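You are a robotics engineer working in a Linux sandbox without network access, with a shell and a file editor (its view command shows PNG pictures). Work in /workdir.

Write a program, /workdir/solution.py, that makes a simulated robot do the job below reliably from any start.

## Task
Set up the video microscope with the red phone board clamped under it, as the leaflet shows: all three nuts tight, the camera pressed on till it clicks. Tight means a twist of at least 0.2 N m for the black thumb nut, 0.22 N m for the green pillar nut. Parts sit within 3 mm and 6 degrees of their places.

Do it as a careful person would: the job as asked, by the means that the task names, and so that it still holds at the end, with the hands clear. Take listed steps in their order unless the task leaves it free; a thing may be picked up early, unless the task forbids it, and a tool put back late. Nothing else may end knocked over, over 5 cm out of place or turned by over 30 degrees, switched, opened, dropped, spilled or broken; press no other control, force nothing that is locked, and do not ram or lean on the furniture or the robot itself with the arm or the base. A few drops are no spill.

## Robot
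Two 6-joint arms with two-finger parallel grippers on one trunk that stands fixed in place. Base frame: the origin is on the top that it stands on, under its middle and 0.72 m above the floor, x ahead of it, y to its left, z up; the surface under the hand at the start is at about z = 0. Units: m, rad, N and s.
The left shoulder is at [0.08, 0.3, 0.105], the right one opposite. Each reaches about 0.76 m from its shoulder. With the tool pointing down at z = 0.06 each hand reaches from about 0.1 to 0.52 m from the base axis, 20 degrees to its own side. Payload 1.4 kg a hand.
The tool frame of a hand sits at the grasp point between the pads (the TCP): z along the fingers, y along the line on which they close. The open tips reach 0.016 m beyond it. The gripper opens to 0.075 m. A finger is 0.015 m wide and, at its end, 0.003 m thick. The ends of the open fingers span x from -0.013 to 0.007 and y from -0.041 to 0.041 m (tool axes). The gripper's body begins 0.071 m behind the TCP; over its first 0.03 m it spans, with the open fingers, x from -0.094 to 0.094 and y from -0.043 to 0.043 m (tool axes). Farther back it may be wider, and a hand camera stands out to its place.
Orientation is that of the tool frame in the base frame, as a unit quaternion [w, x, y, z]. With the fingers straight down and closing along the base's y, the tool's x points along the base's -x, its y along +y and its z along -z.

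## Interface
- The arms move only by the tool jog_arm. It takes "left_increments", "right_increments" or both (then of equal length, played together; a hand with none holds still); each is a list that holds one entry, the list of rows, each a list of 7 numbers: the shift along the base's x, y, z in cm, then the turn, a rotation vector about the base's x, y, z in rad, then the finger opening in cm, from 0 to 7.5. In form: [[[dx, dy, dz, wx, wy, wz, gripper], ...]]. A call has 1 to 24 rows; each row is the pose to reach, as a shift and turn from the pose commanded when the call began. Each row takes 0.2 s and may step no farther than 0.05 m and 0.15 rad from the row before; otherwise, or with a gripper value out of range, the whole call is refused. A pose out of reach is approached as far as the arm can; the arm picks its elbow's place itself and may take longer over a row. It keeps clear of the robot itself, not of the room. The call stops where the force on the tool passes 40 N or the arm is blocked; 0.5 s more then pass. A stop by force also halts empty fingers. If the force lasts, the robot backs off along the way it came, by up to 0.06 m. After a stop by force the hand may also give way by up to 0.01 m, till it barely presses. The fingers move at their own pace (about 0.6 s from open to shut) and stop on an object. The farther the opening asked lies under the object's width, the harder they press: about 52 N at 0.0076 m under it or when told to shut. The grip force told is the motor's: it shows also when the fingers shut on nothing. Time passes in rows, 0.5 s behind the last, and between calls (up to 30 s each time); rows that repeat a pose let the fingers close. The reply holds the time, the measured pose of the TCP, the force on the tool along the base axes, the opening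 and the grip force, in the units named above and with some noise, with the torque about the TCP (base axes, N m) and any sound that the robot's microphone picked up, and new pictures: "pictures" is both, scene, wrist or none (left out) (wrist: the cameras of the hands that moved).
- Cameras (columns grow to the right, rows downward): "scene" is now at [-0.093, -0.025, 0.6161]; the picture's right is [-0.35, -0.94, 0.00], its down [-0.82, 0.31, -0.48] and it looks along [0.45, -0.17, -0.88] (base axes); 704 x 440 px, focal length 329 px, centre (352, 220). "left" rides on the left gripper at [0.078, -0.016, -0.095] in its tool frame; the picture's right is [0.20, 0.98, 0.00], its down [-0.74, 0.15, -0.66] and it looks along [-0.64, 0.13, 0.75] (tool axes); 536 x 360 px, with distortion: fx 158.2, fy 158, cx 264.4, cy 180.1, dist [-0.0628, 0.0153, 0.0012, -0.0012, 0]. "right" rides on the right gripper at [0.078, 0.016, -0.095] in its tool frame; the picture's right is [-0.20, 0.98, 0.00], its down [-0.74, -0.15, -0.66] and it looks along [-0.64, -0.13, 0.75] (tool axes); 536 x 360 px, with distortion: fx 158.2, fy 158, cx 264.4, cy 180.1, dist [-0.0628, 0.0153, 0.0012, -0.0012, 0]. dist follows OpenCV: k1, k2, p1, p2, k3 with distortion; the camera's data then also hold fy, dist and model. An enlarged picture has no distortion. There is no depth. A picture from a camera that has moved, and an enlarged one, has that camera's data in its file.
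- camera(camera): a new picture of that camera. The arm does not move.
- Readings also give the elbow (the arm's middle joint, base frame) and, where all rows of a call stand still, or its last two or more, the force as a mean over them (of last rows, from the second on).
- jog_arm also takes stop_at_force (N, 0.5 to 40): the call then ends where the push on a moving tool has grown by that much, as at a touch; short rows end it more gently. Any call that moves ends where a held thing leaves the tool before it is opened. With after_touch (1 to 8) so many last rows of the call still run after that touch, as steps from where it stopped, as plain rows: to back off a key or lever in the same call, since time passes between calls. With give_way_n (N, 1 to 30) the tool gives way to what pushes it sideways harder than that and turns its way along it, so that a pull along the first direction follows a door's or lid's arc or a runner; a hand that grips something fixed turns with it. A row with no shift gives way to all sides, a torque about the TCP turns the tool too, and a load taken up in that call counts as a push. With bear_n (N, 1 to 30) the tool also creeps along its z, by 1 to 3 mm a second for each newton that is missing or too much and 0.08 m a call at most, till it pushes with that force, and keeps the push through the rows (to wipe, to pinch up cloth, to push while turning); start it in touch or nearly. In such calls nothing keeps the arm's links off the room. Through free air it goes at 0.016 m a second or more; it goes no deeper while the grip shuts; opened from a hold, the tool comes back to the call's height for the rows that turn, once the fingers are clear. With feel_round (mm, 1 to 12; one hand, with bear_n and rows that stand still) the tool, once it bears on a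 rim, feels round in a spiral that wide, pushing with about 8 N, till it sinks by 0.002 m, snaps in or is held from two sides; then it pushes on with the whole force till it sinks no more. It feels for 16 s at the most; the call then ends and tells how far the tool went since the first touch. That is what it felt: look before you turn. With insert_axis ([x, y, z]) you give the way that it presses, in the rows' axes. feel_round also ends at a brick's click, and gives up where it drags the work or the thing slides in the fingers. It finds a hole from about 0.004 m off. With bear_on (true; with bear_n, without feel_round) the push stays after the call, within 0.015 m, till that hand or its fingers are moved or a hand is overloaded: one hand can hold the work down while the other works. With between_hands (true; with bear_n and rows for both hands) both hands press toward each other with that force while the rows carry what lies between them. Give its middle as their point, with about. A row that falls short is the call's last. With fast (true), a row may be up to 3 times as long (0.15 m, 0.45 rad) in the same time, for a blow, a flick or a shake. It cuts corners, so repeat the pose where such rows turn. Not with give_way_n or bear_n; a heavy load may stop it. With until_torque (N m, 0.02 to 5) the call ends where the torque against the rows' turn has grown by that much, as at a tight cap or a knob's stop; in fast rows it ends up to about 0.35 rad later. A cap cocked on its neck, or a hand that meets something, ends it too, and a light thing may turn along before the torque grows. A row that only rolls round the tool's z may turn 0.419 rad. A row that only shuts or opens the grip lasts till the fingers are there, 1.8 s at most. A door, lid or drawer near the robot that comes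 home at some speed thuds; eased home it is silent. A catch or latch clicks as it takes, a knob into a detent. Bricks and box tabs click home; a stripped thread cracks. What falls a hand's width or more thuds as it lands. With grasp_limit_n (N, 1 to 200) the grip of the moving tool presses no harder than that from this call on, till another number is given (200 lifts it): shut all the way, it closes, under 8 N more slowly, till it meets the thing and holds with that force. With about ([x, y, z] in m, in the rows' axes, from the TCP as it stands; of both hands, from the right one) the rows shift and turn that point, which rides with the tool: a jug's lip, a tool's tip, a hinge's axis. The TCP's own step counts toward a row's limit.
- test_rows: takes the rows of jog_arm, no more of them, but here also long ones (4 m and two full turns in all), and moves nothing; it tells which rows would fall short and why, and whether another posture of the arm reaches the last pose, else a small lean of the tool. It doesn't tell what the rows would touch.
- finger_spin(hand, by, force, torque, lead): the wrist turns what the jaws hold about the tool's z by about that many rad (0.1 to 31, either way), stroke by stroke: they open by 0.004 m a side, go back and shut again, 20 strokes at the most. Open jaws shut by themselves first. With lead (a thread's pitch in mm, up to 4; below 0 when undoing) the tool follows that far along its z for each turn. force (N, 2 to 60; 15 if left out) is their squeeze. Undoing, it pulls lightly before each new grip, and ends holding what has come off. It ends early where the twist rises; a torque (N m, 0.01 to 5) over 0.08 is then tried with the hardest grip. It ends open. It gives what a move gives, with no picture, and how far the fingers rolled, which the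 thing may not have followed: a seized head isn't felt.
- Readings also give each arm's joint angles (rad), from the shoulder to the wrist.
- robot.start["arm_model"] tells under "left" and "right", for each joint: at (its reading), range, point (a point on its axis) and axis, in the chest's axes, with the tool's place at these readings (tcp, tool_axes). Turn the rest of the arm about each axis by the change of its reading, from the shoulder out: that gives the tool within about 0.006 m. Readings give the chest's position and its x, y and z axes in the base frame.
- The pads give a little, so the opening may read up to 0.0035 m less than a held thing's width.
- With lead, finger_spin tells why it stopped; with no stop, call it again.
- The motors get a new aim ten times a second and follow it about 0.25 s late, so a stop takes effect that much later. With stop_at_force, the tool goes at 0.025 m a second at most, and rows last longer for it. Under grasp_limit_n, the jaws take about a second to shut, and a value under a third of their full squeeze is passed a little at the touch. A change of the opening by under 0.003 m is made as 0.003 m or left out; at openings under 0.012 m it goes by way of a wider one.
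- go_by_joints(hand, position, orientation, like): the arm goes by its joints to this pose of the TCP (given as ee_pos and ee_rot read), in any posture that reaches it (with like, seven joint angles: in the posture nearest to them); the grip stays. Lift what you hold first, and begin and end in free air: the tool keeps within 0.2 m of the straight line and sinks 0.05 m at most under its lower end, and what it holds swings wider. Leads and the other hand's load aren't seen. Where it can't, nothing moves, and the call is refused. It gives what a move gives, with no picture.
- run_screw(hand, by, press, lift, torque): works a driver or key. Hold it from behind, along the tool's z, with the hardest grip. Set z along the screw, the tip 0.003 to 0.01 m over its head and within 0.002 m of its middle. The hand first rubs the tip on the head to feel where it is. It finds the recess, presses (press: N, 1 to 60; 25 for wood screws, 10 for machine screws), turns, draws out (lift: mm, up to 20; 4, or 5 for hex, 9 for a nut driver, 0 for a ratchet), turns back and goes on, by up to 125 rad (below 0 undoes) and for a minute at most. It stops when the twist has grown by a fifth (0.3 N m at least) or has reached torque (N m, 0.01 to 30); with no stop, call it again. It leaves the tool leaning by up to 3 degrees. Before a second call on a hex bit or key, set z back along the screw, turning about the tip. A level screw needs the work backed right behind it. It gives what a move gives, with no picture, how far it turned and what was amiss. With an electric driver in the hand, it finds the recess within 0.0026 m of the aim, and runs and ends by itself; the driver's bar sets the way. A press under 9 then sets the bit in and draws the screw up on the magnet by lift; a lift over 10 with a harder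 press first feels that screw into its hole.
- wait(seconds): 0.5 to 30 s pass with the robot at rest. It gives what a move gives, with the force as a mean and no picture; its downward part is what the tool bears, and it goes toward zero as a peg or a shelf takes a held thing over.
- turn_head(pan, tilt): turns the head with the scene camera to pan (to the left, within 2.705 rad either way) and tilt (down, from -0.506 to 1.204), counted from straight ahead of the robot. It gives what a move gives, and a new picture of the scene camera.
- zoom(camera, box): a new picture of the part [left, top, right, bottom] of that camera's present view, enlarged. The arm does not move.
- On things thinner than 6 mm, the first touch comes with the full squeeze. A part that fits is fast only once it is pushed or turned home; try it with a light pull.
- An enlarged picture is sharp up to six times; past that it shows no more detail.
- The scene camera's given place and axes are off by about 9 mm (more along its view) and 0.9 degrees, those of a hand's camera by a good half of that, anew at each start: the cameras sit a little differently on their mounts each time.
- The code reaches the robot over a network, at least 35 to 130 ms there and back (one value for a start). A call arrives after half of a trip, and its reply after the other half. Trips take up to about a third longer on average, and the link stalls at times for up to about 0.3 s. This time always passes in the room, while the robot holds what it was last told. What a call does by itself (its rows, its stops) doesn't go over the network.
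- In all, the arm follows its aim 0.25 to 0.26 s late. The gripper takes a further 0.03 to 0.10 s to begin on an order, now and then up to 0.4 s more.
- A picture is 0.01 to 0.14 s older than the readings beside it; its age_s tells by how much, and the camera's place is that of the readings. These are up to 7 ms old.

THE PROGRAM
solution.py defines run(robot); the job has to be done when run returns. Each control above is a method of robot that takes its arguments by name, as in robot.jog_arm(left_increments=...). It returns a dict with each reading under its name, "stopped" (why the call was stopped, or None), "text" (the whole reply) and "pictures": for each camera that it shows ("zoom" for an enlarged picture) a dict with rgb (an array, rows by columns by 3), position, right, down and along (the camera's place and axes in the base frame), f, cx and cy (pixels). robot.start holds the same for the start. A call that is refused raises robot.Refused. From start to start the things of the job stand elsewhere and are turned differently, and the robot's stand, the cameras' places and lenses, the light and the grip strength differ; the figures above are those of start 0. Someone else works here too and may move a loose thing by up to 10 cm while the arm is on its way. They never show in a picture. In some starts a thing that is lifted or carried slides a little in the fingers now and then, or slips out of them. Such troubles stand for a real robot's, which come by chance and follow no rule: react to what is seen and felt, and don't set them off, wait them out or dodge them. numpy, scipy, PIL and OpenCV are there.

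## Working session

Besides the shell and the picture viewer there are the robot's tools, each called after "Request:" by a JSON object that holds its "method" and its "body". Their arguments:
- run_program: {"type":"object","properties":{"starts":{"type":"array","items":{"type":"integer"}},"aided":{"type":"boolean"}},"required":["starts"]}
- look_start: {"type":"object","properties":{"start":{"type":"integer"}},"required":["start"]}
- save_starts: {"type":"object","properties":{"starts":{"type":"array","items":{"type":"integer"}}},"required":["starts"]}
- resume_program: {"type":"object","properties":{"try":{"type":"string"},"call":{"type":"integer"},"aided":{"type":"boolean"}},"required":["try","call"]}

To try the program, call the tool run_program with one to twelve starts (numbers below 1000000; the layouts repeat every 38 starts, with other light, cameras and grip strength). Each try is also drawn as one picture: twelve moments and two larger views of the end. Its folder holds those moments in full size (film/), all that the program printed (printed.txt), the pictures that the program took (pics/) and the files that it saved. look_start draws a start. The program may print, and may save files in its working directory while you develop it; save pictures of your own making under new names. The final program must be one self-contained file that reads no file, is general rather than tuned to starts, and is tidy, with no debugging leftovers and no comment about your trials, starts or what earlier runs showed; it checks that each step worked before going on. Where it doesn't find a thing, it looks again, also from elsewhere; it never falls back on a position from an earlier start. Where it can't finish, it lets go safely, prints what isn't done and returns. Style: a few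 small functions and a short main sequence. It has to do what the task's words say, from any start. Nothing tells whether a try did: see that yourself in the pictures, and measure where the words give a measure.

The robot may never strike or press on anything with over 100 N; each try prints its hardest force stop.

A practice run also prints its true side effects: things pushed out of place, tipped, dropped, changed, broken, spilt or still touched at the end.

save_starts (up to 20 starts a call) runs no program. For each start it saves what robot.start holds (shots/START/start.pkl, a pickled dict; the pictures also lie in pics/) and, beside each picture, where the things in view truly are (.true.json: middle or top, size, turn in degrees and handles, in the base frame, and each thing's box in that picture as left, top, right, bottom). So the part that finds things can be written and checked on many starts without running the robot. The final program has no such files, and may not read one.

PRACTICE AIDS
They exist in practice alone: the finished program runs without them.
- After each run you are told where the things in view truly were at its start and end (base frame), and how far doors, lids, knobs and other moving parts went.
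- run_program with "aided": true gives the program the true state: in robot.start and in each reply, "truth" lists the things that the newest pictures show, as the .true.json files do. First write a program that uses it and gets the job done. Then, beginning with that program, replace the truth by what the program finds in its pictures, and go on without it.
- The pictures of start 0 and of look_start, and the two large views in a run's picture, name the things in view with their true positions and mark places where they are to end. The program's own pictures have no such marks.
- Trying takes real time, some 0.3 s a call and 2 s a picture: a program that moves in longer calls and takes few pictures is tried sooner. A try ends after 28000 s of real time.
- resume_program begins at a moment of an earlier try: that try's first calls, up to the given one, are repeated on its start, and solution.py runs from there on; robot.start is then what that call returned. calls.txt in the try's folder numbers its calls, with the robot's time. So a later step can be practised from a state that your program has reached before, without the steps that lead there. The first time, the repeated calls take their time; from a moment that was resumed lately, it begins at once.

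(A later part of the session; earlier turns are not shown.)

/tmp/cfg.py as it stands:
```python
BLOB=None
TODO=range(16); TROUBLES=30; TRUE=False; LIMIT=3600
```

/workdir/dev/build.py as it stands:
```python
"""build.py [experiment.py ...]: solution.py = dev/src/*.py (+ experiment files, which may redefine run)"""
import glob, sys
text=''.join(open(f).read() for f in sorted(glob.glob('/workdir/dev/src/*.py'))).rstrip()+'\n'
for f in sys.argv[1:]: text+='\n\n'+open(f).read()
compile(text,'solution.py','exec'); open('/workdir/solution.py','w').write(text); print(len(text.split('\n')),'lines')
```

```bash
cd /workdir; cat dev/src/85_skills.py
```

```text
# ---------------------------------------------------------------- picking and placing

STAND_DECK = 22.9                                 # just over the blocks of the clamps
NUDGED, FALLEN = spread((12, 12, 0.3), (0.003, 0.003, 0.2)), spread((8, 8, 4), (0.1, 0.1, 0.2))


def in_hand(part, slide, across=0.4):
    """The doubt about a held part that may have slid that far between the fingers, mostly downward."""
    carry, down = lever(part.local[:3, 3]), np.r_[part.parent.T[2, :3] * (slide, 0, slide), 0, 0, 0]
    return carry @ (spread((across * slide, 0.1, across * slide), (0.004, 0.025 * slide, 0.004)) + np.outer(down, down)) @ carry.T


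def over(part, goal, height):
    """The tool's pose that holds the part that high over its goal."""
    T = lifted(goal, height)
    return part.parent.eased(T @ inv(part.local), T[:3, 3]) if height > part.seat.snug + 4 else T @ inv(part.local)


def look_at_held(bench, part):
    """Looks how the part hangs in the fingers."""
    bench.look(part.parent.camera, [part], {part: in_hand(part, 8.0, 0.6)})


def take_hold(plan):
    """Shuts the fingers on the part. That centres it between them, and squares it up unless it jams on its edges."""
    part, arm = plan.part, plan.arm
    arm.grip(0, max(plan.pinch.squeeze, 80 * abs(plan.skew)))
    excess = arm.width + 1.5 - plan.pinch.width
    if not -3.5 < excess < 3.5 + 22 * abs(plan.skew):
        part.dropped = True
        part.loosen(NUDGED)
        raise Trouble(f'the fingers did not shut on the {part.name}')
    x, _, z, _, pitch, _ = gap(pose(), inv(part.T @ plan.approach) @ arm.T)
    part.put(arm, arm.T @ inv((plan.approach if excess > 5 else plan.grasp) @ pose((x, 0, z), ry(pitch))), spread(0, 0))
    part.loosen(in_hand(part, 0.5, 1.2 + 15 * abs(plan.skew)) + spread(0, 0.1 * abs(plan.skew)))
    arm.held, arm.held_width, arm.clicked = part, arm.width, False


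def likeliest_lie(view, part, others):
    """The evidence, pose and lie that suit a close view of a fallen part best. Each way up is fitted roughly, and again where the best one lies."""
    believed = part.lie(part.T)
    best = 0, part.T, believed
    for doubt in (FALLEN, FALLEN / 9):
        _, seen, was = best
        for lie in part.lies():
            T = seen if (lie == was).all() else levelled(seen, was) @ inv(was) @ lie
            T = pose((apply(seen, part.shape.middle) - apply(T, part.shape.middle)) * (1, 1, 0)) @ T
            T = locate(view, part.shape, T, doubt, others).T
            merit = evidence(view, part.shape, T, others) * (1.12 if (lie == believed).all() else 1)
            best = max(best, (merit, T, lie), key=lambda find: find[0])
    return best


def tell_lie(bench, arm, part):
    """Looks from close by which way up a part lies that has fallen; some of its sides are much alike from afar."""
    view = arm.camera.zoom(part.corners, 16)
    merit, T, lie = likeliest_lie(view, part, bench.scene(part) + arm.bodies(arm.q)[:1])
    if merit > 15 and (lie != part.lie(part.T)).any():
        part.put(None, *repose(bench, part, T, lie, view.T[:3, 3]))


def examine(bench, part):
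    """Takes the nearer hand to where it can tell how a fallen part lies."""
    arm = min(bench.arms, key=lambda arm: norm(arm.foot[:3, 3] - part.middle))
    choices = outlooks(bench, arm, part.middle)
    for q in islice((q for q in choices if in_sight(arm, q, part.corners, bench.scene(part) + arm.bodies(q)[:1]).mean() > 0.9), 1):
        bench.travel(arm, q, WIDE_OPEN)
        tell_lie(bench, arm, part)
        bench.look(arm.camera, [part], {part: FALLEN, arm: SWAY})


def make_sure(bench, plan, margin=12):
    """Looks from the hand, or else from the head, whether the part still lies where the plan has it."""
    part, arm = plan.part, plan.arm
    part.loosen(spread((1, 1, 0), (0, 0, 0.02)))
    slack, round_it = {part: FALLEN if part.dropped else NUDGED}, np.concatenate([part.corners + margin * rz(k * PI / 2)[0] for k in range(4)])
    if hidden(bench, plan, arm.q, part.T):
        bench.look(bench.head, [part], slack, round_it)
    else:
        if part.dropped and margin and unit(arm.camera.T[:3, 3] - part.middle)[2] > 0.55:
            tell_lie(bench, arm, part)
        part.found = bool(bench.look(arm.camera, [part], {**slack, arm: SWAY}, round_it))
    if not part.found or norm(gap(part.origin @ plan.grasp, part.T @ plan.grasp) * (1, 1, 1, 12, 12, 0)) > 12:
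        bench.plan = None if part.found else plan
        raise Trouble(f'the {part.name} is not where it was')


def fetch(bench, plan):
    """Goes to the part, makes sure of it from close by, if need be over what is in the way, and takes hold of it."""
    part, arm = plan.part, plan.arm
    part.local = part.local @ plan.pick_turn
    part.origin = part.T
    before = backed(part.T @ plan.approach, STANDOFF)
    higher = (arm.solve(lifted(before, rise)) for rise in range(20, 140, 20) if hidden(bench, plan, arm.joints(before), part.T))
    for q in islice((q for q in higher if q is not None and not hidden(bench, plan, q, part.T) and bench.clearance(arm, [q], plan.opening)[0] > 5), 1):
        bench.travel(arm, q, plan.opening)
        make_sure(bench, plan)
    bench.travel(arm, arm.joints(before), plan.opening)
    for distance in (14, 0, 0):
        make_sure(bench, plan, distance)
        goal = backed(part.T @ plan.approach, distance)
        miss = arm.settle(goal, np.array([1.5, 1.5, 0.8]) + distance)
        if miss > 5 + distance + max(goal[2, 3] - arm.T[2, 3], 0):
            arm.line(backed(arm.T, STANDOFF - distance), 8.0)
            part.found = False
            raise Trouble(f'something is in the way at the {part.name}')
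        if miss < 2.2 and not distance:
            break
    part.origin = part.T
    take_hold(plan)


def lift(bench, plan):
    """Raises the held part clear of the table, or of its guide, and looks how it hangs."""
    part, arm = plan.part, plan.arm
    rise = part.seat.entry + 14 - part.miss[2] if part.near_seat else STANDOFF + part.origin[2, 3] - part.T[2, 3]
    while rise > 0 and arm.solve(arm.raised(arm.aimed, rise)) is None:
        rise -= 2
    arm.line(arm.raised(arm.aimed, max(rise, 0)), 8.0)
    part.loosen(in_hand(part, 0.6))
    look_at_held(bench, part)
    bench.look(bench.head, [part], {arm: SWAY})


def attend(bench, plan):
    """Takes the idle hand to where its camera sees the held part and its seat from another side than the working one."""
    part, arm, idle = plan.part, plan.arm, plan.arm.other
    spot, work = part.seat.T[:3, 3] + UP * part.seat.entry, [plan.goal @ pose(R=rz(-k * plan.sweep / 3)) @ plan.grasp for k in range(4)]
    beside = [arm.q, *(arm.joints(backed(lifted(T, plan.drop), back)) for T in work[:4 if plan.sweep else 1] for back in (0, STANDOFF))]
    side = unit((arm.camera.T[:3, 3] - spot)[:2])
    points = np.r_[apply(lifted(plan.goal, part.seat.entry + 6), part.shape.sketch), apply(plan.goal, part.shape.sketch)]
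    bodies = bench.scene(part) + arm.bodies(arm.q)

    def cost(way):
        return abs(norm(way) - 240) / 200 + 2 * abs(unit(way)[2] - 0.5) + abs(unit(way[:2]) @ side) / 2

    choices = outlooks(bench, idle, spot, cost, [q for q in beside if q is not None])
    shown = [in_sight(idle, q, points, bodies + idle.bodies(q)[:1]).mean() - k / 200 for k, q in enumerate(choices)]
    try:
        if choices:
            bench.swing(idle, choices[np.argmax(shown)])
    except Trouble:
        bench.park(idle)


def see_stand(bench, arm):
    """Makes sure of the stand, which slides easily, from the idle hand and the head, or else from the working hand."""
    stand = bench.stand
    stand.loosen(spread((0.1, 0.1, 0), (0, 0, 0.001)))
    seen = bench.look(arm.other.camera, [stand], {stand: NUDGED / 4, arm.other: SWAY}) + bench.look(bench.head, [stand], {stand: NUDGED / 4})
    if not (seen or bench.look(arm.camera, [stand], {stand: NUDGED / 4})):
        find_again(bench, stand)
        raise Trouble('the stand has shifted')


def watch(bench, plan):
    """Looks at the held part and what it is to go on, from both hands and from the head."""
    part, arm, stand = plan.part, plan.arm, bench.stand
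    see_stand(bench, arm)
    spot = part.seat.T[:3, 3] + UP * part.seat.entry
    marks = [t for t in bench.things if t is stand or t.seated and t.shape.distance(apply(inv(t.T), spot[None]))[0] < 45]
    near = np.r_[part.corners, spot + np.array([(x, y, -min(spot[2] - 10, 45)) for x in (-20, 20) for y in (-20, 20)])]
    part.loosen(in_hand(part, 0.5))
    look_at_held(bench, part)
    bench.look_round(arm, [*marks, part], {arm: SWAY}, near)


def allow_for_slide(bench, plan):
    """Makes sure that the hand has room at the seat with the part as it now hangs."""
    actual = replace(plan, grasp=inv(plan.part.local))
    if norm(gap(plan.grasp, actual.grasp) * (1, 1, 1, 50, 50, 50)) > 6:
        cost, plan.drop = seat_cost(bench, actual, plan.goal)
        if cost == np.inf:
            raise Trouble(f'the {plan.part.name} has slid too far in the fingers')


def carry(bench, plan):
    """Brings the held part close over its seat."""
    part, arm, entry = plan.part, plan.arm, plan.part.seat.entry
    allow_for_slide(bench, plan)
    stops = [arm.joints(over(part, plan.goal, entry + rise)) for rise in (26, 20, 14, 8)]
    stops = [q for q in stops if q is not None and arm.nimble(q)]
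    if not stops:
        raise Trouble(f'the {part.name} cannot be held over its place')
    bench.travel(arm, stops[0])
    part.seat.allow_for_play()
    attend(bench, plan)
    watch(bench, plan)
    allow_for_slide(bench, plan)
    arm.settle(over(part, plan.goal, entry + 6), 1.5)
    watch(bench, plan)


def wiggle(bench, plan, T, size, depth, hopping=False):
    """Rubs the held part round about the tool pose T, pressing lightly so that it drops into its guide, and lets it sink."""
    arm, axis, path = plan.arm, pose(apply(T, plan.part.local[:3, 3])), []
    way, twist = bench.chance.uniform(0, 2 * PI), (0.015 if size > 2 else 0.04) * (plan.part.symmetry < ROUND)
    for k in range(18):
        reach = size * math.sin(1.26 * k) * (not hopping)
        shift = pose(reach * rz(way + 0.29 * k)[:, 0] - 1.5 * UP, rz(twist * math.sin(0.9 * k)))
        hop = hopping * size / 400 * bench.chance.choice((-1, 1), 6) * bench.chance.uniform(0.6, 1.3, 6)
        path.append(arm.pushing(axis @ shift @ inv(axis) @ T, axis[:3, 3], 0.7) + hop)
    arm.send(arm.along(T, 2.5) + path + arm.along(lifted(T, -depth), 1.6, start=lifted(T, -3)))


def resting_height(plan):
    """How high over its seat the part is when the hand can take it no lower."""
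    part, seat = plan.part, plan.part.seat
    tips = apply(inv(part.local), fingers(round(plan.arm.width)).corners)[:, 2].min()
    return seat.thread or (3.0 if seat.click else max(plan.drop, -tips))


def beside_stud(plan, attempt):
    """Feels whether a nut that has gone down hangs free instead of resting on its thread."""
    part, arm = plan.part, plan.arm
    arm.line(lifted(arm.T, -part.miss[2] - 2.5), 2.0)
    free = part.miss[2] < 2.3 - attempt / 3 or norm(part.miss[:2]) > 4.2 + attempt / 4
    arm.relax()
    if free:
        arm.loosen(SWAY)
    return free


def enter(bench, plan):
    """Gets the part into its guide. Where it catches, it is raised and tried again close by."""
    part, arm, level = plan.part, plan.arm, plan.part.seat.snug
    for attempt in range(20):
        goal = pose(0.6 * math.sqrt(attempt) * rz(2.4 * attempt)[:, 0]) @ plan.goal
        arm.glide(over(part, goal, level + 4))
        end = min(resting_height(plan), level)
        wiggle(bench, plan, over(part, goal, level), 4.0, min(7, level - end + 4), (attempt + (part.symmetry == ROUND)) % 2)
        down = part.miss[2] < max(level - 3.2, end + 1.5 + attempt / 20)
        if down and not (part.seat.twist and beside_stud(plan, attempt)):
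            return
        arm.line(lifted(arm.T, level + 6 - part.miss[2]), 4.0)
        if part.seat.twist and part.miss[2] < level - 1.5:
            return arm.relax()
        if down or attempt % 3 == 1:
            watch(bench, plan)
    raise Trouble(f'the {part.name} does not go onto its guide')


def lay(bench, plan):
    """Holds a part that is too thin to feel its pocket just over it, and shifts it till it is seen to be in line."""
    part, arm = plan.part, plan.arm
    for attempt in range(5):
        arm.settle(over(part, plan.goal, max(resting_height(plan), 1.5) + 1.0), np.array([0.4, 0.4, 0.9]))
        watch(bench, plan)
        if np.abs(part.corners - apply(plan.goal, part.shape.corners))[:, :2].max() < 0.55 + attempt / 10:
            return


def slide(bench, plan):
    """Follows the guide down. Where the part sticks, it is rocked and held more loosely."""
    part, arm, stuck = plan.part, plan.arm, 0
    while (way := part.miss[2] - resting_height(plan)) > 1.8 and stuck < 4:
        before = part.miss[2]
        arm.line(lifted(arm.T, -min(way + 3, 10)), 2.0)
        if before - part.miss[2] < min(way - 1.8, 4):
            stuck += 1
            if part.seat.let_go and part.symmetry > 1:
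                arm.grip(0, 4)
            wiggle(bench, plan, arm.T, 1.0, 4)
    if way > max(part.seat.let_go - plan.drop, 4) or norm(part.miss[:2]) > 6:
        raise Trouble(f'the {part.name} does not go down')
    plan.drop = max(part.miss[2], 0) * bool(part.seat.let_go)


def screw_down(plan):
    """Turns a nut clockwise, stroke by stroke, till three strokes running have ended against its twist."""
    part, arm, goal, tight = plan.part, plan.arm, plan.goal, 0
    shares = np.linspace(0, 1, int(plan.sweep / 0.13) + 2)
    arc = [arm.joints(lifted(goal, 0.5 - 2 * share) @ pose(R=rz(-plan.sweep * share)) @ plan.grasp) for share in shares]
    for _ in range(int(2.5 * part.seat.thread * 2 * PI / plan.sweep)):
        arm.opening = plan.pinch.width + 9
        reached = np.argmin([norm(q - arm.q) for q in arc])
        arm.send([arm.target, *joint_steps(arm.q, arc[reached], 10.0, 0.1)[1:-1], *arc[reached::-1]])
        arm.opening = 0
        try:
            arm.send([arm.target, *arc[1:]], until_torque=part.seat.twist + 0.1)
            tight = 0
        except Stopped as stop:
            tight = tight + 1 if 'torque' in str(stop) else 0
        part.put(arm, lifted(goal, part.seat.thread / 2), spread(1.0, 0.01))
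        if tight == 3:
            part.loose = False
            return
    raise Trouble(f'the {part.name} does not come tight')


def press_on(plan):
    """Pushes the part straight down, harder and harder, till it clicks."""
    part, arm = plan.part, plan.arm
    for force in range(4, 39, 2):
        T = over(part, plan.goal, part.miss[2])
        arm.send(joint_steps(arm.target, arm.pushing(T, part.middle, force), 8.0, 0.05)[1:])
        if arm.clicked:
            return
    raise Trouble(f'the {part.name} does not click')


def let_go(plan, host):
    """Opens the fingers and draws them back."""
    part, arm = plan.part, plan.arm
    arm.relax()
    arm.held = None
    part.attach(host)
    part.loose &= not (part.seat.click and arm.clicked)
    arm.grip(min(max(plan.pinch.width, arm.width) + (8 if host else 13), WIDE_OPEN))
    arm.line(backed(arm.aimed, arm.scope(arm.aimed, plan.retreat)), 8.0)


def touchdown(bench, plan):
    """The tool's pose at which the part as it now hangs meets the table at its stopover, level if that can be done."""
    part, goal = plan.part, plan.stopover @ plan.seat_turn
    level = pick_cost(bench, replace(plan, grasp=inv(part.local), skew=0), goal, [part]) < np.inf
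    tool = goal @ (inv(part.local) if level else plan.grasp)
    return lifted(tool, apply(goal, part.shape.corners)[:, 2].min() - apply(tool @ part.local, part.shape.corners)[:, 2].min())


def set_down(bench, plan):
    """Carries the held part to its stopover and leaves it there."""
    part, arm = plan.part, plan.arm
    bench.travel(arm, arm.joints(arm.raised(touchdown(bench, plan), STANDOFF)))
    look_at_held(bench, part)
    tool = touchdown(bench, plan)
    arm.settle(lifted(tool, 6), 2.5)
    arm.line(lifted(tool, -4), 2.0)
    let_go(plan, None)
    part.put(None, levelled(part.T, plan.stopover @ plan.seat_turn), spread((2, 2, 0.1), (0.001, 0.001, 0.04)))
    part.rest = part.T[2, 3] * part.upright
    if plan.lean:
        part.lose()


def vantages(bench, arm, point):
    """Leaves the hand where it is, then takes it out of the way, then to other places from which it sees the point."""
    yield
    bench.park(arm)
    yield
    for q in outlooks(bench, arm, point)[:9:4]:
        if bench.visit(arm, q):
            yield


def check(bench, plan):
    """Looks whether the part sits on its seat, from elsewhere too if it does not show at once or seems to be off."""
    part, seat, arm, doubts = plan.part, plan.part.seat, plan.arm, 0
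    astray = spread((2, 2, 1 + max(plan.drop / 2, min(seat.entry, 25) / 3)), 0.05)
    seat.allow_for_play()
    for _ in vantages(bench, arm, apply(seat.T, part.shape.middle)):
        see_stand(bench, arm)
        part.put(seat.host, seat.T, spread((0.7, 0.7, 1.2), 0.02))
        part.found = part in bench.look_round(arm, [seat.host, part], {part: astray})
        doubts += part.found and not part.home
        if part.home or doubts == 2:
            break
    if not part.found:
        part.lose()
    part.loose |= bool(seat.twist) and not part.home
    part.seated = part.home and not part.loose


def pushers(bench, part, point, way):
    """Ways for fingertips to stand against that point of a seated flat part's edge, just over the blocks of the clamps.

    One finger of the open hand takes a long side; the nearly shut hand takes an end, astride the stud.
    """
    low, opening = STAND_DECK - part.seat.T[2, 3], 13 if way[1] else part.pinches[0].width + 9
    for arm, side, tilt in product(bench.arms, (1, -1), TILTS[4:]):
        pinch = Pinch(opening, low, low + 2.5)
        tool = pinch.tool(side, tilt)
        pad = apply(tool, PAD)
        reach = (pad[pad[:, 2] < pinch.high] @ way).max() if way[1] else -opening / 2
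        yield Plan(part, arm, pinch, pose(point - reach * way) @ tool, abs(tilt))


def push_edge(bench, part, point, way, distance):
    """Pushes a flat part that way, from that distance till that point of its edge is in its place."""
    def costed(plan):
        end = part.seat.T @ plan.grasp
        start = pose(-(distance + 4) * ahead) @ end
        return replace(plan, cost=plan.cost + strain(bench, plan.arm, [end, start, backed(start, STANDOFF)], plan.pinch.width, [part]))

    ahead = part.seat.T[:3, :3] @ way
    for plan in cheapest(map(costed, pushers(bench, part, point, way)))[:1]:
        arm, start = plan.arm, pose(-(distance + 4) * way) @ plan.grasp
        bench.travel(arm, arm.joints(backed(part.seat.T @ start, STANDOFF)), plan.pinch.width)
        for height in (8, 0):
            bench.look(arm.camera, [bench.stand], {arm: SWAY})
            if arm.settle(lifted(part.seat.T @ start, height), np.array([1.5, 1.5, 0.7]) + height) > 5 + height:
                arm.line(backed(arm.T, STANDOFF), 8.0)
                return arm
        for beyond in (2, 3.5, 5, 6.5):
            arm.line(part.seat.T @ pose(beyond * way) @ plan.grasp, 0.8)
            if gap(part.seat.T @ plan.grasp, arm.T)[:3] @ ahead > 0.8:
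                break
        arm.line(lifted(part.seat.T @ start, 2), 3.0)
        arm.line(backed(arm.aimed, STANDOFF), 8.0)
        return arm


def nudge(bench, plan):
    """Pushes a flat part that rides on its guides in between them, each time where its edge stands out most."""
    part, (x, y, _) = plan.part, plan.part.shape.hi
    points = np.array([(0, y, 0), (0, -y, 0), *((side * x, along, 0) for side in (1, -1) for along in (0, 22, -22))])
    ways = -np.sign(points) * np.where(points[:, :1], (1, 0, 0), (0, 1, 0))
    for _ in range(6):
        out = dots(points - apply(inv(part.seat.T) @ part.T, points), ways) - np.abs(points[:, 1] * ways[:, 0]) / 100
        if part.seated or not part.found or out.max() > 9:
            return
        k = np.argmax(out + bench.chance.normal(0, 0.25, len(out)))
        check(bench, replace(plan, arm=push_edge(bench, part, points[k], ways[k], max(out[k], 0)) or plan.arm))
```

```bash
cd /workdir; cat dev/go.py; cat dev/exp/main1.py; ls dev dev/exp; cat dev/dbg.py
```

```text
"""go.py MAIN 'python settings' [checkpoint file]"""
import sys,base64,subprocess,re
t='BLOB=None\n'
if len(sys.argv)>3: t=f"BLOB={base64.b64encode(open(sys.argv[3],'rb').read())!r}\nCALL={re.findall(r'_(\d+)\.z',sys.argv[3])[0]}\n"
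open('/tmp/cfg.py','w').write(t+sys.argv[2]+'\n')
open('/tmp/main.py','w').write(open(f'/workdir/dev/exp/{sys.argv[1]}.py').read().replace('exec(MAIN1)',open('/workdir/dev/exp/main1.py').read()))
subprocess.run(['python3','/workdir/dev/build.py','/workdir/dev/exp/dbg.py','/tmp/main.py','/tmp/cfg.py'])
def off(plan):
    part=plan.part; return fmt(min((gap(g,part.T) for g in (plan.goal,part.seat.T)),key=lambda e:norm(e[3:])))
def _trace(name,method):
    f=globals()[name]
    def g(*a,**k):
        plan=next(x for x in a if isinstance(x,Plan)); arm=plan.arm; _s=getattr(arm,method); n=D.calls
        def send(*b,**kk):
            try: _s(*b,**kk)
            finally:
                if name!='screw_down' or arm.opening==0: L(f'    {name}: off',off(plan),'aim',gap(arm.T,arm.aimed)[:3].round(1),'F',arm.force,'T',arm.torque if name!='slide' else '',f'w {arm.width:.1f}')
        setattr(arm,method,send)
        try: r=f(*a,**k); L('  ',name.upper(),D.calls-n,f'drop {plan.drop:.0f}'); return r
        finally: delattr(arm,method)
    globals()[name]=g
_trace('slide','line'); _trace('screw_down','send'); _trace('press_on','send')
_wiggle=wiggle
def wiggle(bench,plan,T,size,depth,hopping=False):
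    _wiggle(bench,plan,T,size,depth,hopping); L('WIGGLE' if size==4 else 'TAMP' if size>4 else 'ROCK',key_of(plan.part),'hop' if hopping else 'ros',off(plan),f'level {plan.part.seat.snug:.1f} rest {resting_height(plan):.1f} F',plan.arm.force)
_lay=lay; OFFSET=0; D.forced=[]
def force(plan,h):
    if OFFSET and D.forced.count(plan.part.name)<(1 if plan.part.shape is BOARD else REPEAT):
        D.forced.append(plan.part.name); e=np.random.default_rng().normal(0,OFFSET,3); plan.arm.glide(over(plan.part,moved(plan.goal,np.array([e[0],e[1],0,0,0,e[2]/70])),h)); L('FORCED',e); return True
def lay(bench,plan):
    n=D.calls; _lay(bench,plan); L('LAID',D.calls-n,off(plan)); force(plan,3)
_enter=enter; _slide=slide; REPEAT=1
def enter(bench,plan):
    D.skip=plan.part.shape is CRADLE and force(plan,5.5)
    if not D.skip: _enter(bench,plan)
def slide(bench,plan):
    if not D.skip: _slide(bench,plan)
_push=push_edge
def push_edge(bench,part,point,way,distance):
    L('PUSH',point[:2],f'{distance:.1f}'); _l=Arm.line
    def line(s,T,step=25.0,**k):
        _l(s,T,step,**k)
        if step==0.8: L('    pushed',s.hand[0],fmt(gap(T,s.T)),'F',s.force)
    Arm.line=line
    try: return _push(bench,part,point,way,distance)
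    finally: Arm.line=_l
_beside=beside_stud
def beside_stud(plan,k):
    _r=plan.arm.relax
    def relax(): L('FELT',off(plan),'F',plan.arm.force); _r()
    plan.arm.relax=relax
    try: return _beside(plan,k)
    finally: del plan.arm.relax
_choose=choose
def choose(bench,part):
    t=time.process_time(); plan=_choose(bench,part); part=plan.part; L('=====',part.name,plan_str(part,plan),'' if plan.stopover is None else f'STOPOVER {plan.stopover[:2,3]}','from',part.T[:3,3].round(),f'cpu {time.process_time()-t:.0f}',f'LEAN {math.acos(min(plan.seat_turn[2,2],1)):.2f} j3 {plan.arm.offset[3]:.3f}'); return plan
_lift=lift
def lift(bench,plan): _lift(bench,plan); L('in hand',fmt(gap(inv(plan.grasp),plan.part.local)))
_search=search
def search(bench,thing,*a):
    L('SEARCH',thing.name); n=len(VIEWS); r=_search(bench,thing,*a); L('FOUND' if r else 'FOUND NOT',thing.name,thing.T[:3,3].round(),f'up {thing.T[2,2]:.2f}','views',len(VIEWS)-n); return r
def truth_of(bench,part,cam):
    return [t for t in (bench.robot.camera(camera=cam).get('truth',[]) if TRUE else []) if TRUTH.get(t['name'],[0])[0]==key_of(part) and norm(1000*np.array(t['centre'])[:2]-part.middle[:2])<25]
_check=check
def check(bench,plan):
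    part=plan.part; _check(bench,plan); L('RESULT',part.name,part.seated,off(plan),*[f"TRUE {(1000*np.array(t['foot_top_z'])).round()}" for t in truth_of(bench,part,plan.arm.hand)])
def print(*a):
    L('TROUBLE',*a,'in',[f.name for f in traceback.extract_tb(sys.exc_info()[2]) if f.name not in ('g','install','advance')]); D.troubles+=1
    if D.troubles>TROUBLES: raise RuntimeError('too many troubles')
DROP=[]; _send=Arm.send
def send(s,path,**k):
    p=s.held
    if p and key_of(p) in DROP and sys._getframe(1).f_code.co_name=='swing':
        DROP.remove(key_of(p)); n=min(int(np.random.default_rng().uniform(3,16)),len(path))
        _send(s,path[:n]); L('TROUBLE forced drop',p.T[:3,3].round()); s.opening=s.width+7; _send(s,[path[n-1]]*2); s.opening=0; return _send(s,[path[n-1]]*5)
    return _send(s,path,**k)
Arm.send=send
_attend=attend
def attend(bench,plan):
    _attend(bench,plan); w=plan.arm.other.camera.T[:3,3]-plan.part.seat.T[:3,3]-UP*plan.part.seat.entry; L('attend',f'{norm(w):.0f} mm {math.degrees(math.asin(unit(w)[2])):.0f} deg')
_survey_table=survey_table
def survey_table(bench): _survey_table(bench); L('MISSING',[t.name for t in bench.things if not t.found])
D.troubles=0; TRUE=True; TROUBLES=12; TODO=range(16)
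def run(robot):
    robot=Spy(robot)
    try:
        if BLOB: bench,stand,parts=restore(robot,BLOB); D.calls=CALL; D.bench=bench
        else:
            D.bench=bench=Bench(robot); add_kit(bench); parts=bench.parts; stand=bench.stand
            prepare(bench); L('STAND',stand.T[:2,3].round(),round(math.degrees(yaw_of(stand.T))))
        for k,part in enumerate(parts):
            if part.seated or k not in TODO: continue
            save(str(k),(bench,stand,parts))
            try:
                install(bench,part)
                for _ in range((REPEAT-1)*(OFFSET>0 and k==0)): part.seated=False; part.failed=[]; install(bench,part)
            except Hopeless as t:
                L('TROUBLE',t)
                if k in (0,6,7,8,9,10) or any(a.held for a in bench.arms): raise
                L('SKIP',part.name)
        save('end',(bench,stand,parts)); finish(bench)
        L('DONE',f'cpu {time.process_time():.0f}',time.strftime('%H:%M:%S'))
    except Exception: L('FAILED',traceback.format_exc()); sys.stdout.write(traceback.format_exc()[-150:])
dev:
build.py
cache
ck.py
ed.py
exp
go.py
kin0.py
lib.py
log.sh
mock.py
mont.py
plans.sh
shapes_par.py
src
stand_fit.pkl
stands.json
sum.py
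t_cal.py
t_cal2.py
t_cal3.py
t_fast.py
t_find.py
t_fing.py
t_fing2.py
t_kin.py
t_lie.py
t_miss.py
t_obs.py
t_parts.py
t_plan.py
t_refit.py
t_seat.py
t_stand.py
t_stands.py
t_tell.py
t_why.py
truth.py
util.py
views.py

dev/exp:
arm0.py
calib.py
dbg.py
e10.py
e12.py
e14.py
e19.py
e26.py
e28.py
e32.py
e34.py
e35.py
e37.py
e38.py
e39.py
main1.py
stops.py
upset.py
wrist.pycat: dev/dbg.py: No such file or directory
```

```bash
cd /workdir; cat dev/exp/dbg.py; cat dev/sum.py; cat dev/t_fast.py | head -60
```

```text
# ---- development instrumentation
import re, pickle, time, base64, zlib, traceback, sys
np.set_printoptions(precision=2,suppress=True,linewidth=200)
class D: fits=[]; calls=0; log=open('dbg.txt','w'); n=0; pics=True; truth={}; t=0; bench=None; last=None
def L(*a): D.log.write(f'[{D.calls} {D.t:.0f}s] '+' '.join(map(str,a))+'\n'); D.log.flush()
class Spy:
    def __init__(s,r): s.__dict__['r']=r
    def __getattr__(s,k):
        f=getattr(s.r,k)
        if not callable(f) or k=='Refused': return f
        def g(**kw):
            o=f(**kw); D.calls+=1; D.t=o.get('time',D.t)
            if k!='zoom': D.last=o
            if D.t>globals().get('LIMIT',3000): raise RuntimeError('time limit')
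            for t in o.get('truth',[]):
                c=1000*np.array(t['centre']); old=D.truth.setdefault(t['name'],[])
                if old and min(norm(c-u) for u in old)>12 and not any(a.held and key_of(a.held)==TRUTH.get(t['name'],[0])[0] for a in (D.bench.arms if D.bench else [])): L('MOVED',t['name'],c.round(),t['foot_top_z'])
                if not old or min(norm(c-u) for u in old)>12: old.append(c)
            if k!='zoom':
                odd=[l for l in o['text'].split('\n') if l.strip() and not re.match(r'(left|right)_(ee_pos|ee_rot|ft_force|torque|width|grasp_force|joint angles|elbow|mean force)|chest|head|time|stops so far|truth|taken|(left|right) joints allow',l)]
                if odd: L('TEXT',k,odd)
            return o
        return g
def overlay(view,items,others=()):
    im=np.clip(view.rgb,0,255).astype('u1')[:,:,::-1].copy()
    for k,(shape,T) in enumerate(items):
        e=Edges(view,shape,T,[it for j,it in enumerate(items) if j!=k]+list(others))
        if len(e.local)==0: continue
        px,off,w=e.peaks(T,5); good=(w*np.exp(-0.5*(off/1.3)**2)).max(1)>0.3
        for u,g in zip(px,good): cv2.circle(im,(int(round(u[0])),int(round(u[1]))),1,(0,255,0) if g else (0,0,255),-1)
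    return im
def fmt(g): return '('+' '.join(f'{v:.1f}' for v in g[:3])+' | '+' '.join(f'{math.degrees(v):.1f}' for v in g[3:])+')'
_locate=locate
def locate(view,shape,T,cov,others):
    f=_locate(view,shape,T,cov,others); D.fits.append((f,T,cov,others)); del D.fits[:-2]; return f
_see=Bench.see
_learn=Bench.learn
def learn(self,camera,thing,fit): D.used=fit; return _learn(self,camera,thing,fit)
Bench.learn=learn
def see(self,view,camera,thing,*a,**k):
    D.fits=[]; D.used=None
    ok=_see(self,view,camera,thing,*a,**k); far=len(D.fits)>1 and D.used is D.fits[1][0]; f,T,cov,others=D.fits[far]; D.n+=1
    if far: L(f'FAR #{D.n}',camera.name[0],thing.name,f'{D.fits[0][0].score:.2f}/{D.fits[0][0].count} -> {f.score:.2f}/{f.count}',fmt(gap(T,f.T)))
    L(f'see#{D.n} {camera.name[0]} {thing.name}: {"ok" if ok else "NO"} sc {f.score:.2f} n {f.count} moved',fmt(gap(T,f.T)),'sd',fmt(np.sqrt(np.diag(cov))),f'px/mm {view.scale(thing.middle):.1f}')
    if ok and camera.name and thing.name!='fingers' and view.rgb.shape[1]<1000:
        nm=lambda sh: next((k for k,v in SHAPES.items() if v is sh),None) or ('fingers',sh.solids[0].corners[:,1].min()*2-6,1.5)
        with open('obs.pkl','ab') as fo: pickle.dump(dict(n=D.n,name=thing.name,shape=nm(thing.shape),cam=camera.name,jpg=cv2.imencode('.jpg',np.clip(view.rgb,0,255).astype('u1'),[1,95])[1],f=view.f,centre=view.centre,C=view.T,T=f.T,cov=cov,others=[(nm(sh),U) for sh,U in others]),fo)
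    if D.pics:
        im=overlay(view,[(thing.shape,f.T)],others); cv2.putText(im,f'{D.n} {thing.name} {f.score:.2f}',(4,16),0,0.55,(255,0,255),2); cv2.imwrite(f's{D.n:04d}.jpg',im,[1,85])
    return ok
Bench.see=see
_find=Survey.find
def find(self,*a,**k):
    m,f=_find(self,*a,**k); L(f'  find merit {m:.2f}',f.T[:3,3].round() if f else None); return m,f
Survey.find=find
TRUTH={'teal board cradle':('cradle',90,(0,0)),'red phone board':('board',90,(0,0)),'gold board clamp':('clamp',-90,(0,-0.5)),'black thumb nut':('thumb',0,(0,0)),'green pillar nut':('green',0,(0,0)),
'thick silver washer':('washer',0,(0,0)),'long black spacer':('long',0,(0,0)),'short orange spacer':('orange',0,(0,0)),'white ring lamp':('lamp',90,(-48.5,0)),'grey focus arm':('focus',90,(-47,0)),
'black monitor bracket':('bracket',90,(0,-64)),'black zoom lens':('lens',0,(0,0)),'blue microscope camera':('camera',0,(0,0)),'small white monitor':('monitor',90,(0,0))}
def truth_pose(t):
    n,dy,m=TRUTH[t['name']]; R=rz(math.radians(t['yaw']+dy)); p=1000*np.array(t['centre'],float); p[2]=1000*t['foot_top_z'][0]
    return n,pose(p-R@[m[0],m[1],0],R)
def key_of(p): return next((k for k in ('holder','cradle','board','clamp','thumb','green','washer','long','orange','lamp','focus','bracket','lens','camera','monitor') if k in p.name),'')
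def compare(bench,things):
    tr=[truth_pose(t) for t in bench.robot.camera(camera='scene').get('truth',[]) if t['name'] in TRUTH]
    for p in things:
        c=[T for n,T in tr if n==key_of(p)]
        if c:
            T=min(c,key=lambda T:norm(T[:3,3]-p.T[:3,3])); e=gap(T,p.T); s=2*PI/p.symmetry; e[5]=(yaw_of(p.T)-yaw_of(T)+s/2)%s-s/2; e[3:5]=0
            L('TRUTH',p.name,'at',T[:3,3].round(),'err',fmt(e))
SHAPES={k:v for k,v in globals().items() if isinstance(v,Shape)}
def save(name,state):
    import io
    class P(pickle.Pickler):
        def persistent_id(s,o):
            if isinstance(o,Spy): return 'robot'
            if isinstance(o,Shape): return next((k for k,v in SHAPES.items() if v is o),'STAND')
            if isinstance(o,dict) and hasattr(o.get('rgb'),'shape'): return ('lens',{k:(v if k!='rgb' else v.shape) for k,v in o.items()})
            if isinstance(o,Survey): return ('none',)
            if isinstance(o,Clutter): return ('clutter',o.height.astype('u1'))
            if type(o).__module__==Bench.__module__ and False: return None
            if isinstance(o,type) and o.__module__==Bench.__module__: return ('class',o.__name__)
    f=io.BytesIO(); P(f,2).dump(state); open(f'ck_{name}_{D.calls}.z','wb').write(zlib.compress(f.getvalue())); L('CHECKPOINT',name,D.calls)
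def restore(robot,blob):
    import io
    cache={}
    class U(pickle.Unpickler):
        def persistent_load(s,i):
            if i=='robot': return robot
            if isinstance(i,str): return SHAPES[i]
            if i[0]=='none': return None
            if i[0]=='class': return globals()[i[1]]
            if i[0]=='lens': return dict(i[1],rgb=np.zeros(i[1]['rgb'],'u1'))
            c=Clutter.__new__(Clutter); c.set_heights(i[1].astype(int)); return c
    bench,stand,parts=U(io.BytesIO(zlib.decompress(base64.b64decode(blob)))).load()
    bench.least_room=0.5
    class B:
        belief=Belief(); things=[]
        def add(s,t): s.things.append(t); return t
    b=B(); b.stand=b.add(Thing(b.belief,'stand',STAND)); bench.stand=stand
    for t in bench.things: t.__dict__.setdefault('seated',False); t.__dict__.setdefault('dropped',False)
    bench.arms[1].other,bench.arms[0].other=bench.arms
    add_kit(b); bench.plan=None
    for a in bench.arms: a.foot=pose((60,300*SIDE[a.hand],0))
    for p,n in zip(parts,b.things[1:]):
        host=p.seat.host; p.pinches=n.pinches; p.failed=[]; p.seat=replace(n.seat,host=host)
        for k,v in n.__dict__.items(): p.__dict__.setdefault(k,v)
    bench.surveys=[]; keep=bench.clutter; Clutter.__init__=lambda s,_: s.set_heights(keep.height)
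    return bench,stand,parts
def errs(bench):
    for a in bench.arms: L(a.hand,'joint err mrad',(a.errors[:6]*1000).round(),'sd',(1000*np.sqrt(np.diag(bench.belief.P)[a.slot][:6])).round(),'cam',a.camera.local[:3,3])
    L('head',fmt(gap(np.eye(4),bench.head.local)))

_read=Arm.read
def read(s,r):
    _read(s,r); s.force=np.array(r.get(s.hand+'_mean force',r[s.hand+'_ft_force'])); s.torque=np.array(r[s.hand+'_torque']); s.squeeze=r[s.hand+'_grasp_force']
Arm.read=read
_settle=Arm.settle
def settle(self,T,*a,**k):
    n=D.calls; r=_settle(self,T,*a,**k); L('  settle',self.hand[0],D.calls-n,'calls, miss',fmt(gap(T,self.T)),'F',self.force,'sag',(1000*self.sag).round() if self.sag.any() else ''); return r
Arm.settle=settle
_grip=Arm.grip
def grip(self,*a,**k):
    _grip(self,*a,**k); L('  grip',a,f'width {self.width:.1f} squeeze {self.squeeze}')
Arm.grip=grip
def pinch_no(part,pl): return part.pinches.index(pl.pinch) if pl.pinch in part.pinches else f'w{pl.pinch.width:.0f}'
def plan_str(part,pl): return f"{pl.arm.hand} pinch {pinch_no(part,pl)} tilt {math.degrees(math.asin(-pl.grasp[2,0])):.0f}{'s%.0f'%math.degrees(pl.skew) if pl.skew else ''} drop {pl.drop:.0f} sweep {math.degrees(pl.sweep):.0f} cost {pl.cost:.1f}{' lean %.0f'%math.degrees(pl.lean) if pl.lean else ''}"
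def snap(bench,name,pts,cam=None):
    v=(cam or bench.head).zoom(pts,15); cv2.imwrite(name+'.jpg',np.clip(v.rgb,0,255).astype('u1')[:,:,::-1])
_Survey=Survey.__init__; VIEWS=[]
def _init(s,camera,view,bodies):
    _Survey(s,camera,view,bodies); b=D.bench
    if b is None or not hasattr(b.robot,'camera'): return
    VIEWS.append(dict(cam=camera.name,rgb=cv2.imencode('.jpg',np.clip(view.rgb,0,255).astype('u1')[:,:,::-1],[1,97])[1],f=view.f,centre=view.centre,T=view.told,q=[a.q for a in b.arms],truth=b.robot.camera(camera=camera.name).get('truth',[])))
    pickle.dump(VIEWS,open('views.pkl','wb'))
Survey.__init__=_init
L('WALL',time.strftime('%H:%M:%S'))
"""sum.py [RUNNUMBER] [starts...] : compact summary of a batch"""
import sys,glob,re,os
n=sys.argv[1] if len(sys.argv)>1 else sorted(glob.glob('/workdir/runs/*_start*'))[-1].split('/')[-1][:3]
for d in sorted(glob.glob(f'/workdir/runs/{int(n):03d}_start*'),key=lambda d:int(d.split('start')[-1])):
    if sys.argv[2:] and d.split('start')[-1] not in sys.argv[2:]: continue
    if not os.path.exists(d+'/dbg.txt'): print(d,'no log'); continue
    out=[]; taps=0; t0=0
    short=lambda s:next((k for k in ('cradle','board','clamp','thumb','green','washer','long','orange','lamp','focus','bracket','lens','camera','monitor') if k in s),s)[:5]
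    for l in open(d+'/dbg.txt'):
        m=re.match(r'\[(\d+) (\d+)s\] +(.*)',l)
        if not m:
            if out and out[-1].startswith('FAILED'): out[-1]='FAILED '+l.strip()[:150] if l.strip() else out[-1]
            continue
        c,t,s=int(m[1]),int(m[2]),m[3]
        if s.startswith('====='):
            g=re.match(r'===== (.*) (left|right) pinch (\w+) tilt (\S+) drop (\d+) sweep (\d+) cost ([\d.]+) (\S*)',s)
            out.append(f"\n  {short(g[1])}@{c} {g[2][0]}{g[3]}t{g[4]}"+(f'd{g[5]}' if g[5]!='0' else '')+(' '+g[8][:4] if g[8] not in('','from') else '')); taps=0; t0=t
        elif s.startswith('WIGGLE'): taps+=1
        elif s.startswith(('TAMP','ROCK')): out.append(s[:4].lower())
        elif s.startswith('SLIDE') and float(s.split()[-1])>8: out.append('fell'+s.split()[-1])
        elif s.startswith('RESULT'):
            g=re.match(r'RESULT .* (True|False) \((\S+) (\S+) (\S+) \| (\S+) (\S+) (\S+)\)(.*)',s); ok=g[1]=='True'
            big=max(abs(float(g[k])) for k in (2,3,4))>1.2
            out.append(('ok' if ok else 'BAD')+(f' taps{taps}' if taps>1 else '')+(f' ({g[2]} {g[3]} {g[4]})' if big or not ok else '')+(g[8] if not ok else ''))
        elif s.startswith('TROUBLE'): out.append(f'!{c} '+s[8:].replace('; trying again','').replace("'",'')[:130])
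        elif s.startswith('FAR'): out.append('far'+s.split()[1]+s.split()[2]+s[s.index('('):s.index('|')]+')')
        elif s.startswith('MOVED') and t0 and ('board' not in s or 'phone' in s): out.append('moved:'+short(s))
        elif s.startswith('TEXT') and 'heard' in s and 'snap' not in s: out.append(f'heard{c}:'+re.search(r'heard:? *([^\']*)',s)[1][:20])
        elif s.startswith(('MISSING','STAND','SEARCH','FOUND','DONE','SKIP')) and s!='MISSING []': out.append(s[:70]+(f' {t}s' if s[0]=='D' else ''))
        elif s.startswith('FAILED'): out.append('FAILED')
    strip=lambda o:re.sub(r'^!\d+','',o)
    out=[o for k,o in enumerate(out) if o.startswith(('\n','ok','BAD')) or strip(o) not in map(strip,out[max(k-(12 if o.startswith('moved') else 2),0):k])]
    text=' '.join(out)
    text=re.sub(r'\n  (\w+)@\d+ (\S+) ok(?= *(\n|$))',r' |\1 \2',text)
    print(d.split('/')[-1],text)
# fast dry runs (no routes): t_fast.py SEED JITTER N...   JITTER 0 = the layout as it is
import sys; A=sys.argv[1:]; sys.argv=['x']
exec(open('/workdir/dev/t_plan.py').read())
import builtins
def shuffle(b,rng,size):
    for p in b.parts:
        if p.rest or not p.found: continue
        for _ in range(30):
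            T=pose(p.middle*(1,1,0)+rng.normal(0,size,3)*(1,1,0),rz(rng.uniform(0,2*PI)))@pose(-p.shape.middle*(1,1,0)); P=apply(T,p.shape.points); c=apply(T,p.shape.middle)
            if c[0]>90 and min(norm(c[:2]-a.foot[:2,3]) for a in b.arms)<630 and b.clutter.distance(P).min()>15 and min(s.distance(apply(inv(U),P)).min() for s,U in b.scene(p)+[(FOOT,a.foot) for a in b.arms]+[MAST])>18:
                p.put(None,T,spread(.3,.003)); break
def teleport():
    global attend
    def swing(s,arm,q): arm.reading=arm.aim=q-arm.offset; arm.sag=np.zeros(6)
    def travel(s,arm,q,opening=None):
        s.park(arm.other); swing(s,arm,q)
        if opening: arm.grip(opening)
    Bench.swing,Bench.travel=swing,travel; attend=lambda b,p:None
def make(seed,jit,n):
    b,parts=state(n); rng=np.random.default_rng([seed,int(n)])
    for a in b.arms: a.errors[:6]=rng.normal(0,1.3,6)*JOINT_ERROR[0]; a.reading=a.aim=PARKED-a.offset
    if os.environ.get('J3'):
        for a in b.arms: a.errors[3]=float(os.environ['J3']); a.reading=a.aim=PARKED-a.offset
    if jit: shuffle(b,rng,jit)
    return b,parts
if A:
    for n in A[2:]: state(n)
    dry(); os.environ.get('ROUTES') or teleport(); ONLY=eval(os.environ.get('ONLY','range(16)'))
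    for n in A[2:]:
        b,parts=make(int(A[0]),float(A[1]),n); OUT=[]; t0=time.time(); D.rows=0
        for k,p in enumerate(parts):
            try:
                if k not in ONLY: raise Trouble('')
                if not p.found: OUT.append(key_of(p)+' unknown'); raise Trouble('')
                at=f'{p.middle[:2].round()} {math.degrees(yaw_of(p.T)):.0f}'; install(b,p)
            except (Trouble,Hopeless) as t:
                if str(t): OUT.append('!!'+str(t)+at)
                p.put(p.seat.host,p.seat.T,spread(.3,.003)); p.seated=p.found=True; [setattr(a,'held',None) for a in b.arms]
        out=[o for k,o in enumerate(OUT) if o not in OUT[max(k-2,0):k]]
        builtins.print(A[0],A[1],n,b.stand.T[:2,3].round(),f'{time.time()-t0:.0f}s {len(OUT)}:',', '.join(o for o in out if os.environ.get('ALL') or re.search(r'[!+[]|VIA| c|k-?\d|t-[3-9]|t70',o)),flush=True)
```

```bash
cd /workdir; export OMP_NUM_THREADS=1; python3 dev/build.py; (timeout 280 python3 dev/t_fast.py 1 0 3 8 > /tmp/f1.txt 2>&1 &  timeout 280 python3 dev/t_fast.py 2 0 30 21 > /tmp/f2.txt 2>&1; wait); cut -c1-400 /tmp/f1.txt /tmp/f2.txt | tail -30
```

```text
2617 lines
  File "/workdir/dev/src/85_skills.py", line 98, in fetch
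    bench.travel(arm, arm.joints(before), plan.opening)
    ~~~~~~~~~~~~^^^^^^^^^^^^^^^^^^^^^^^^^^^^^^^^^^^^^^^
  File "/workdir/dev/t_fast.py", line 16, in travel
    s.park(arm.other); swing(s,arm,q)
    ~~~~~~^^^^^^^^^^^
  File "/workdir/dev/src/60_bench.py", line 212, in park
    if arm.adrift:
       ^^^^^^^^^^
AttributeError: 'Arm' object has no attribute 'adrift'
Traceback (most recent call last):
  File "/workdir/dev/t_fast.py", line 35, in <module>
    at=f'{p.middle[:2].round()} {math.degrees(yaw_of(p.T)):.0f}'; install(b,p)
                                                                  ~~~~~~~^^^^^
  File "/workdir/dev/src/90_main.py", line 97, in install
    advance(bench, part)
    ~~~~~~~^^^^^^^^^^^^^
  File "/workdir/dev/src/90_main.py", line 48, in advance
    fetch(bench, plan)
    ~~~~~^^^^^^^^^^^^^
  File "/workdir/dev/src/85_skills.py", line 98, in fetch
    bench.travel(arm, arm.joints(before), plan.opening)
    ~~~~~~~~~~~~^^^^^^^^^^^^^^^^^^^^^^^^^^^^^^^^^^^^^^^
  File "/workdir/dev/t_fast.py", line 16, in travel
    s.park(arm.other); swing(s,arm,q)
    ~~~~~~^^^^^^^^^^^
  File "/workdir/dev/src/60_bench.py", line 212, in park
    if arm.adrift:
       ^^^^^^^^^^
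AttributeError: 'Arm' object has no attribute 'adrift'
```

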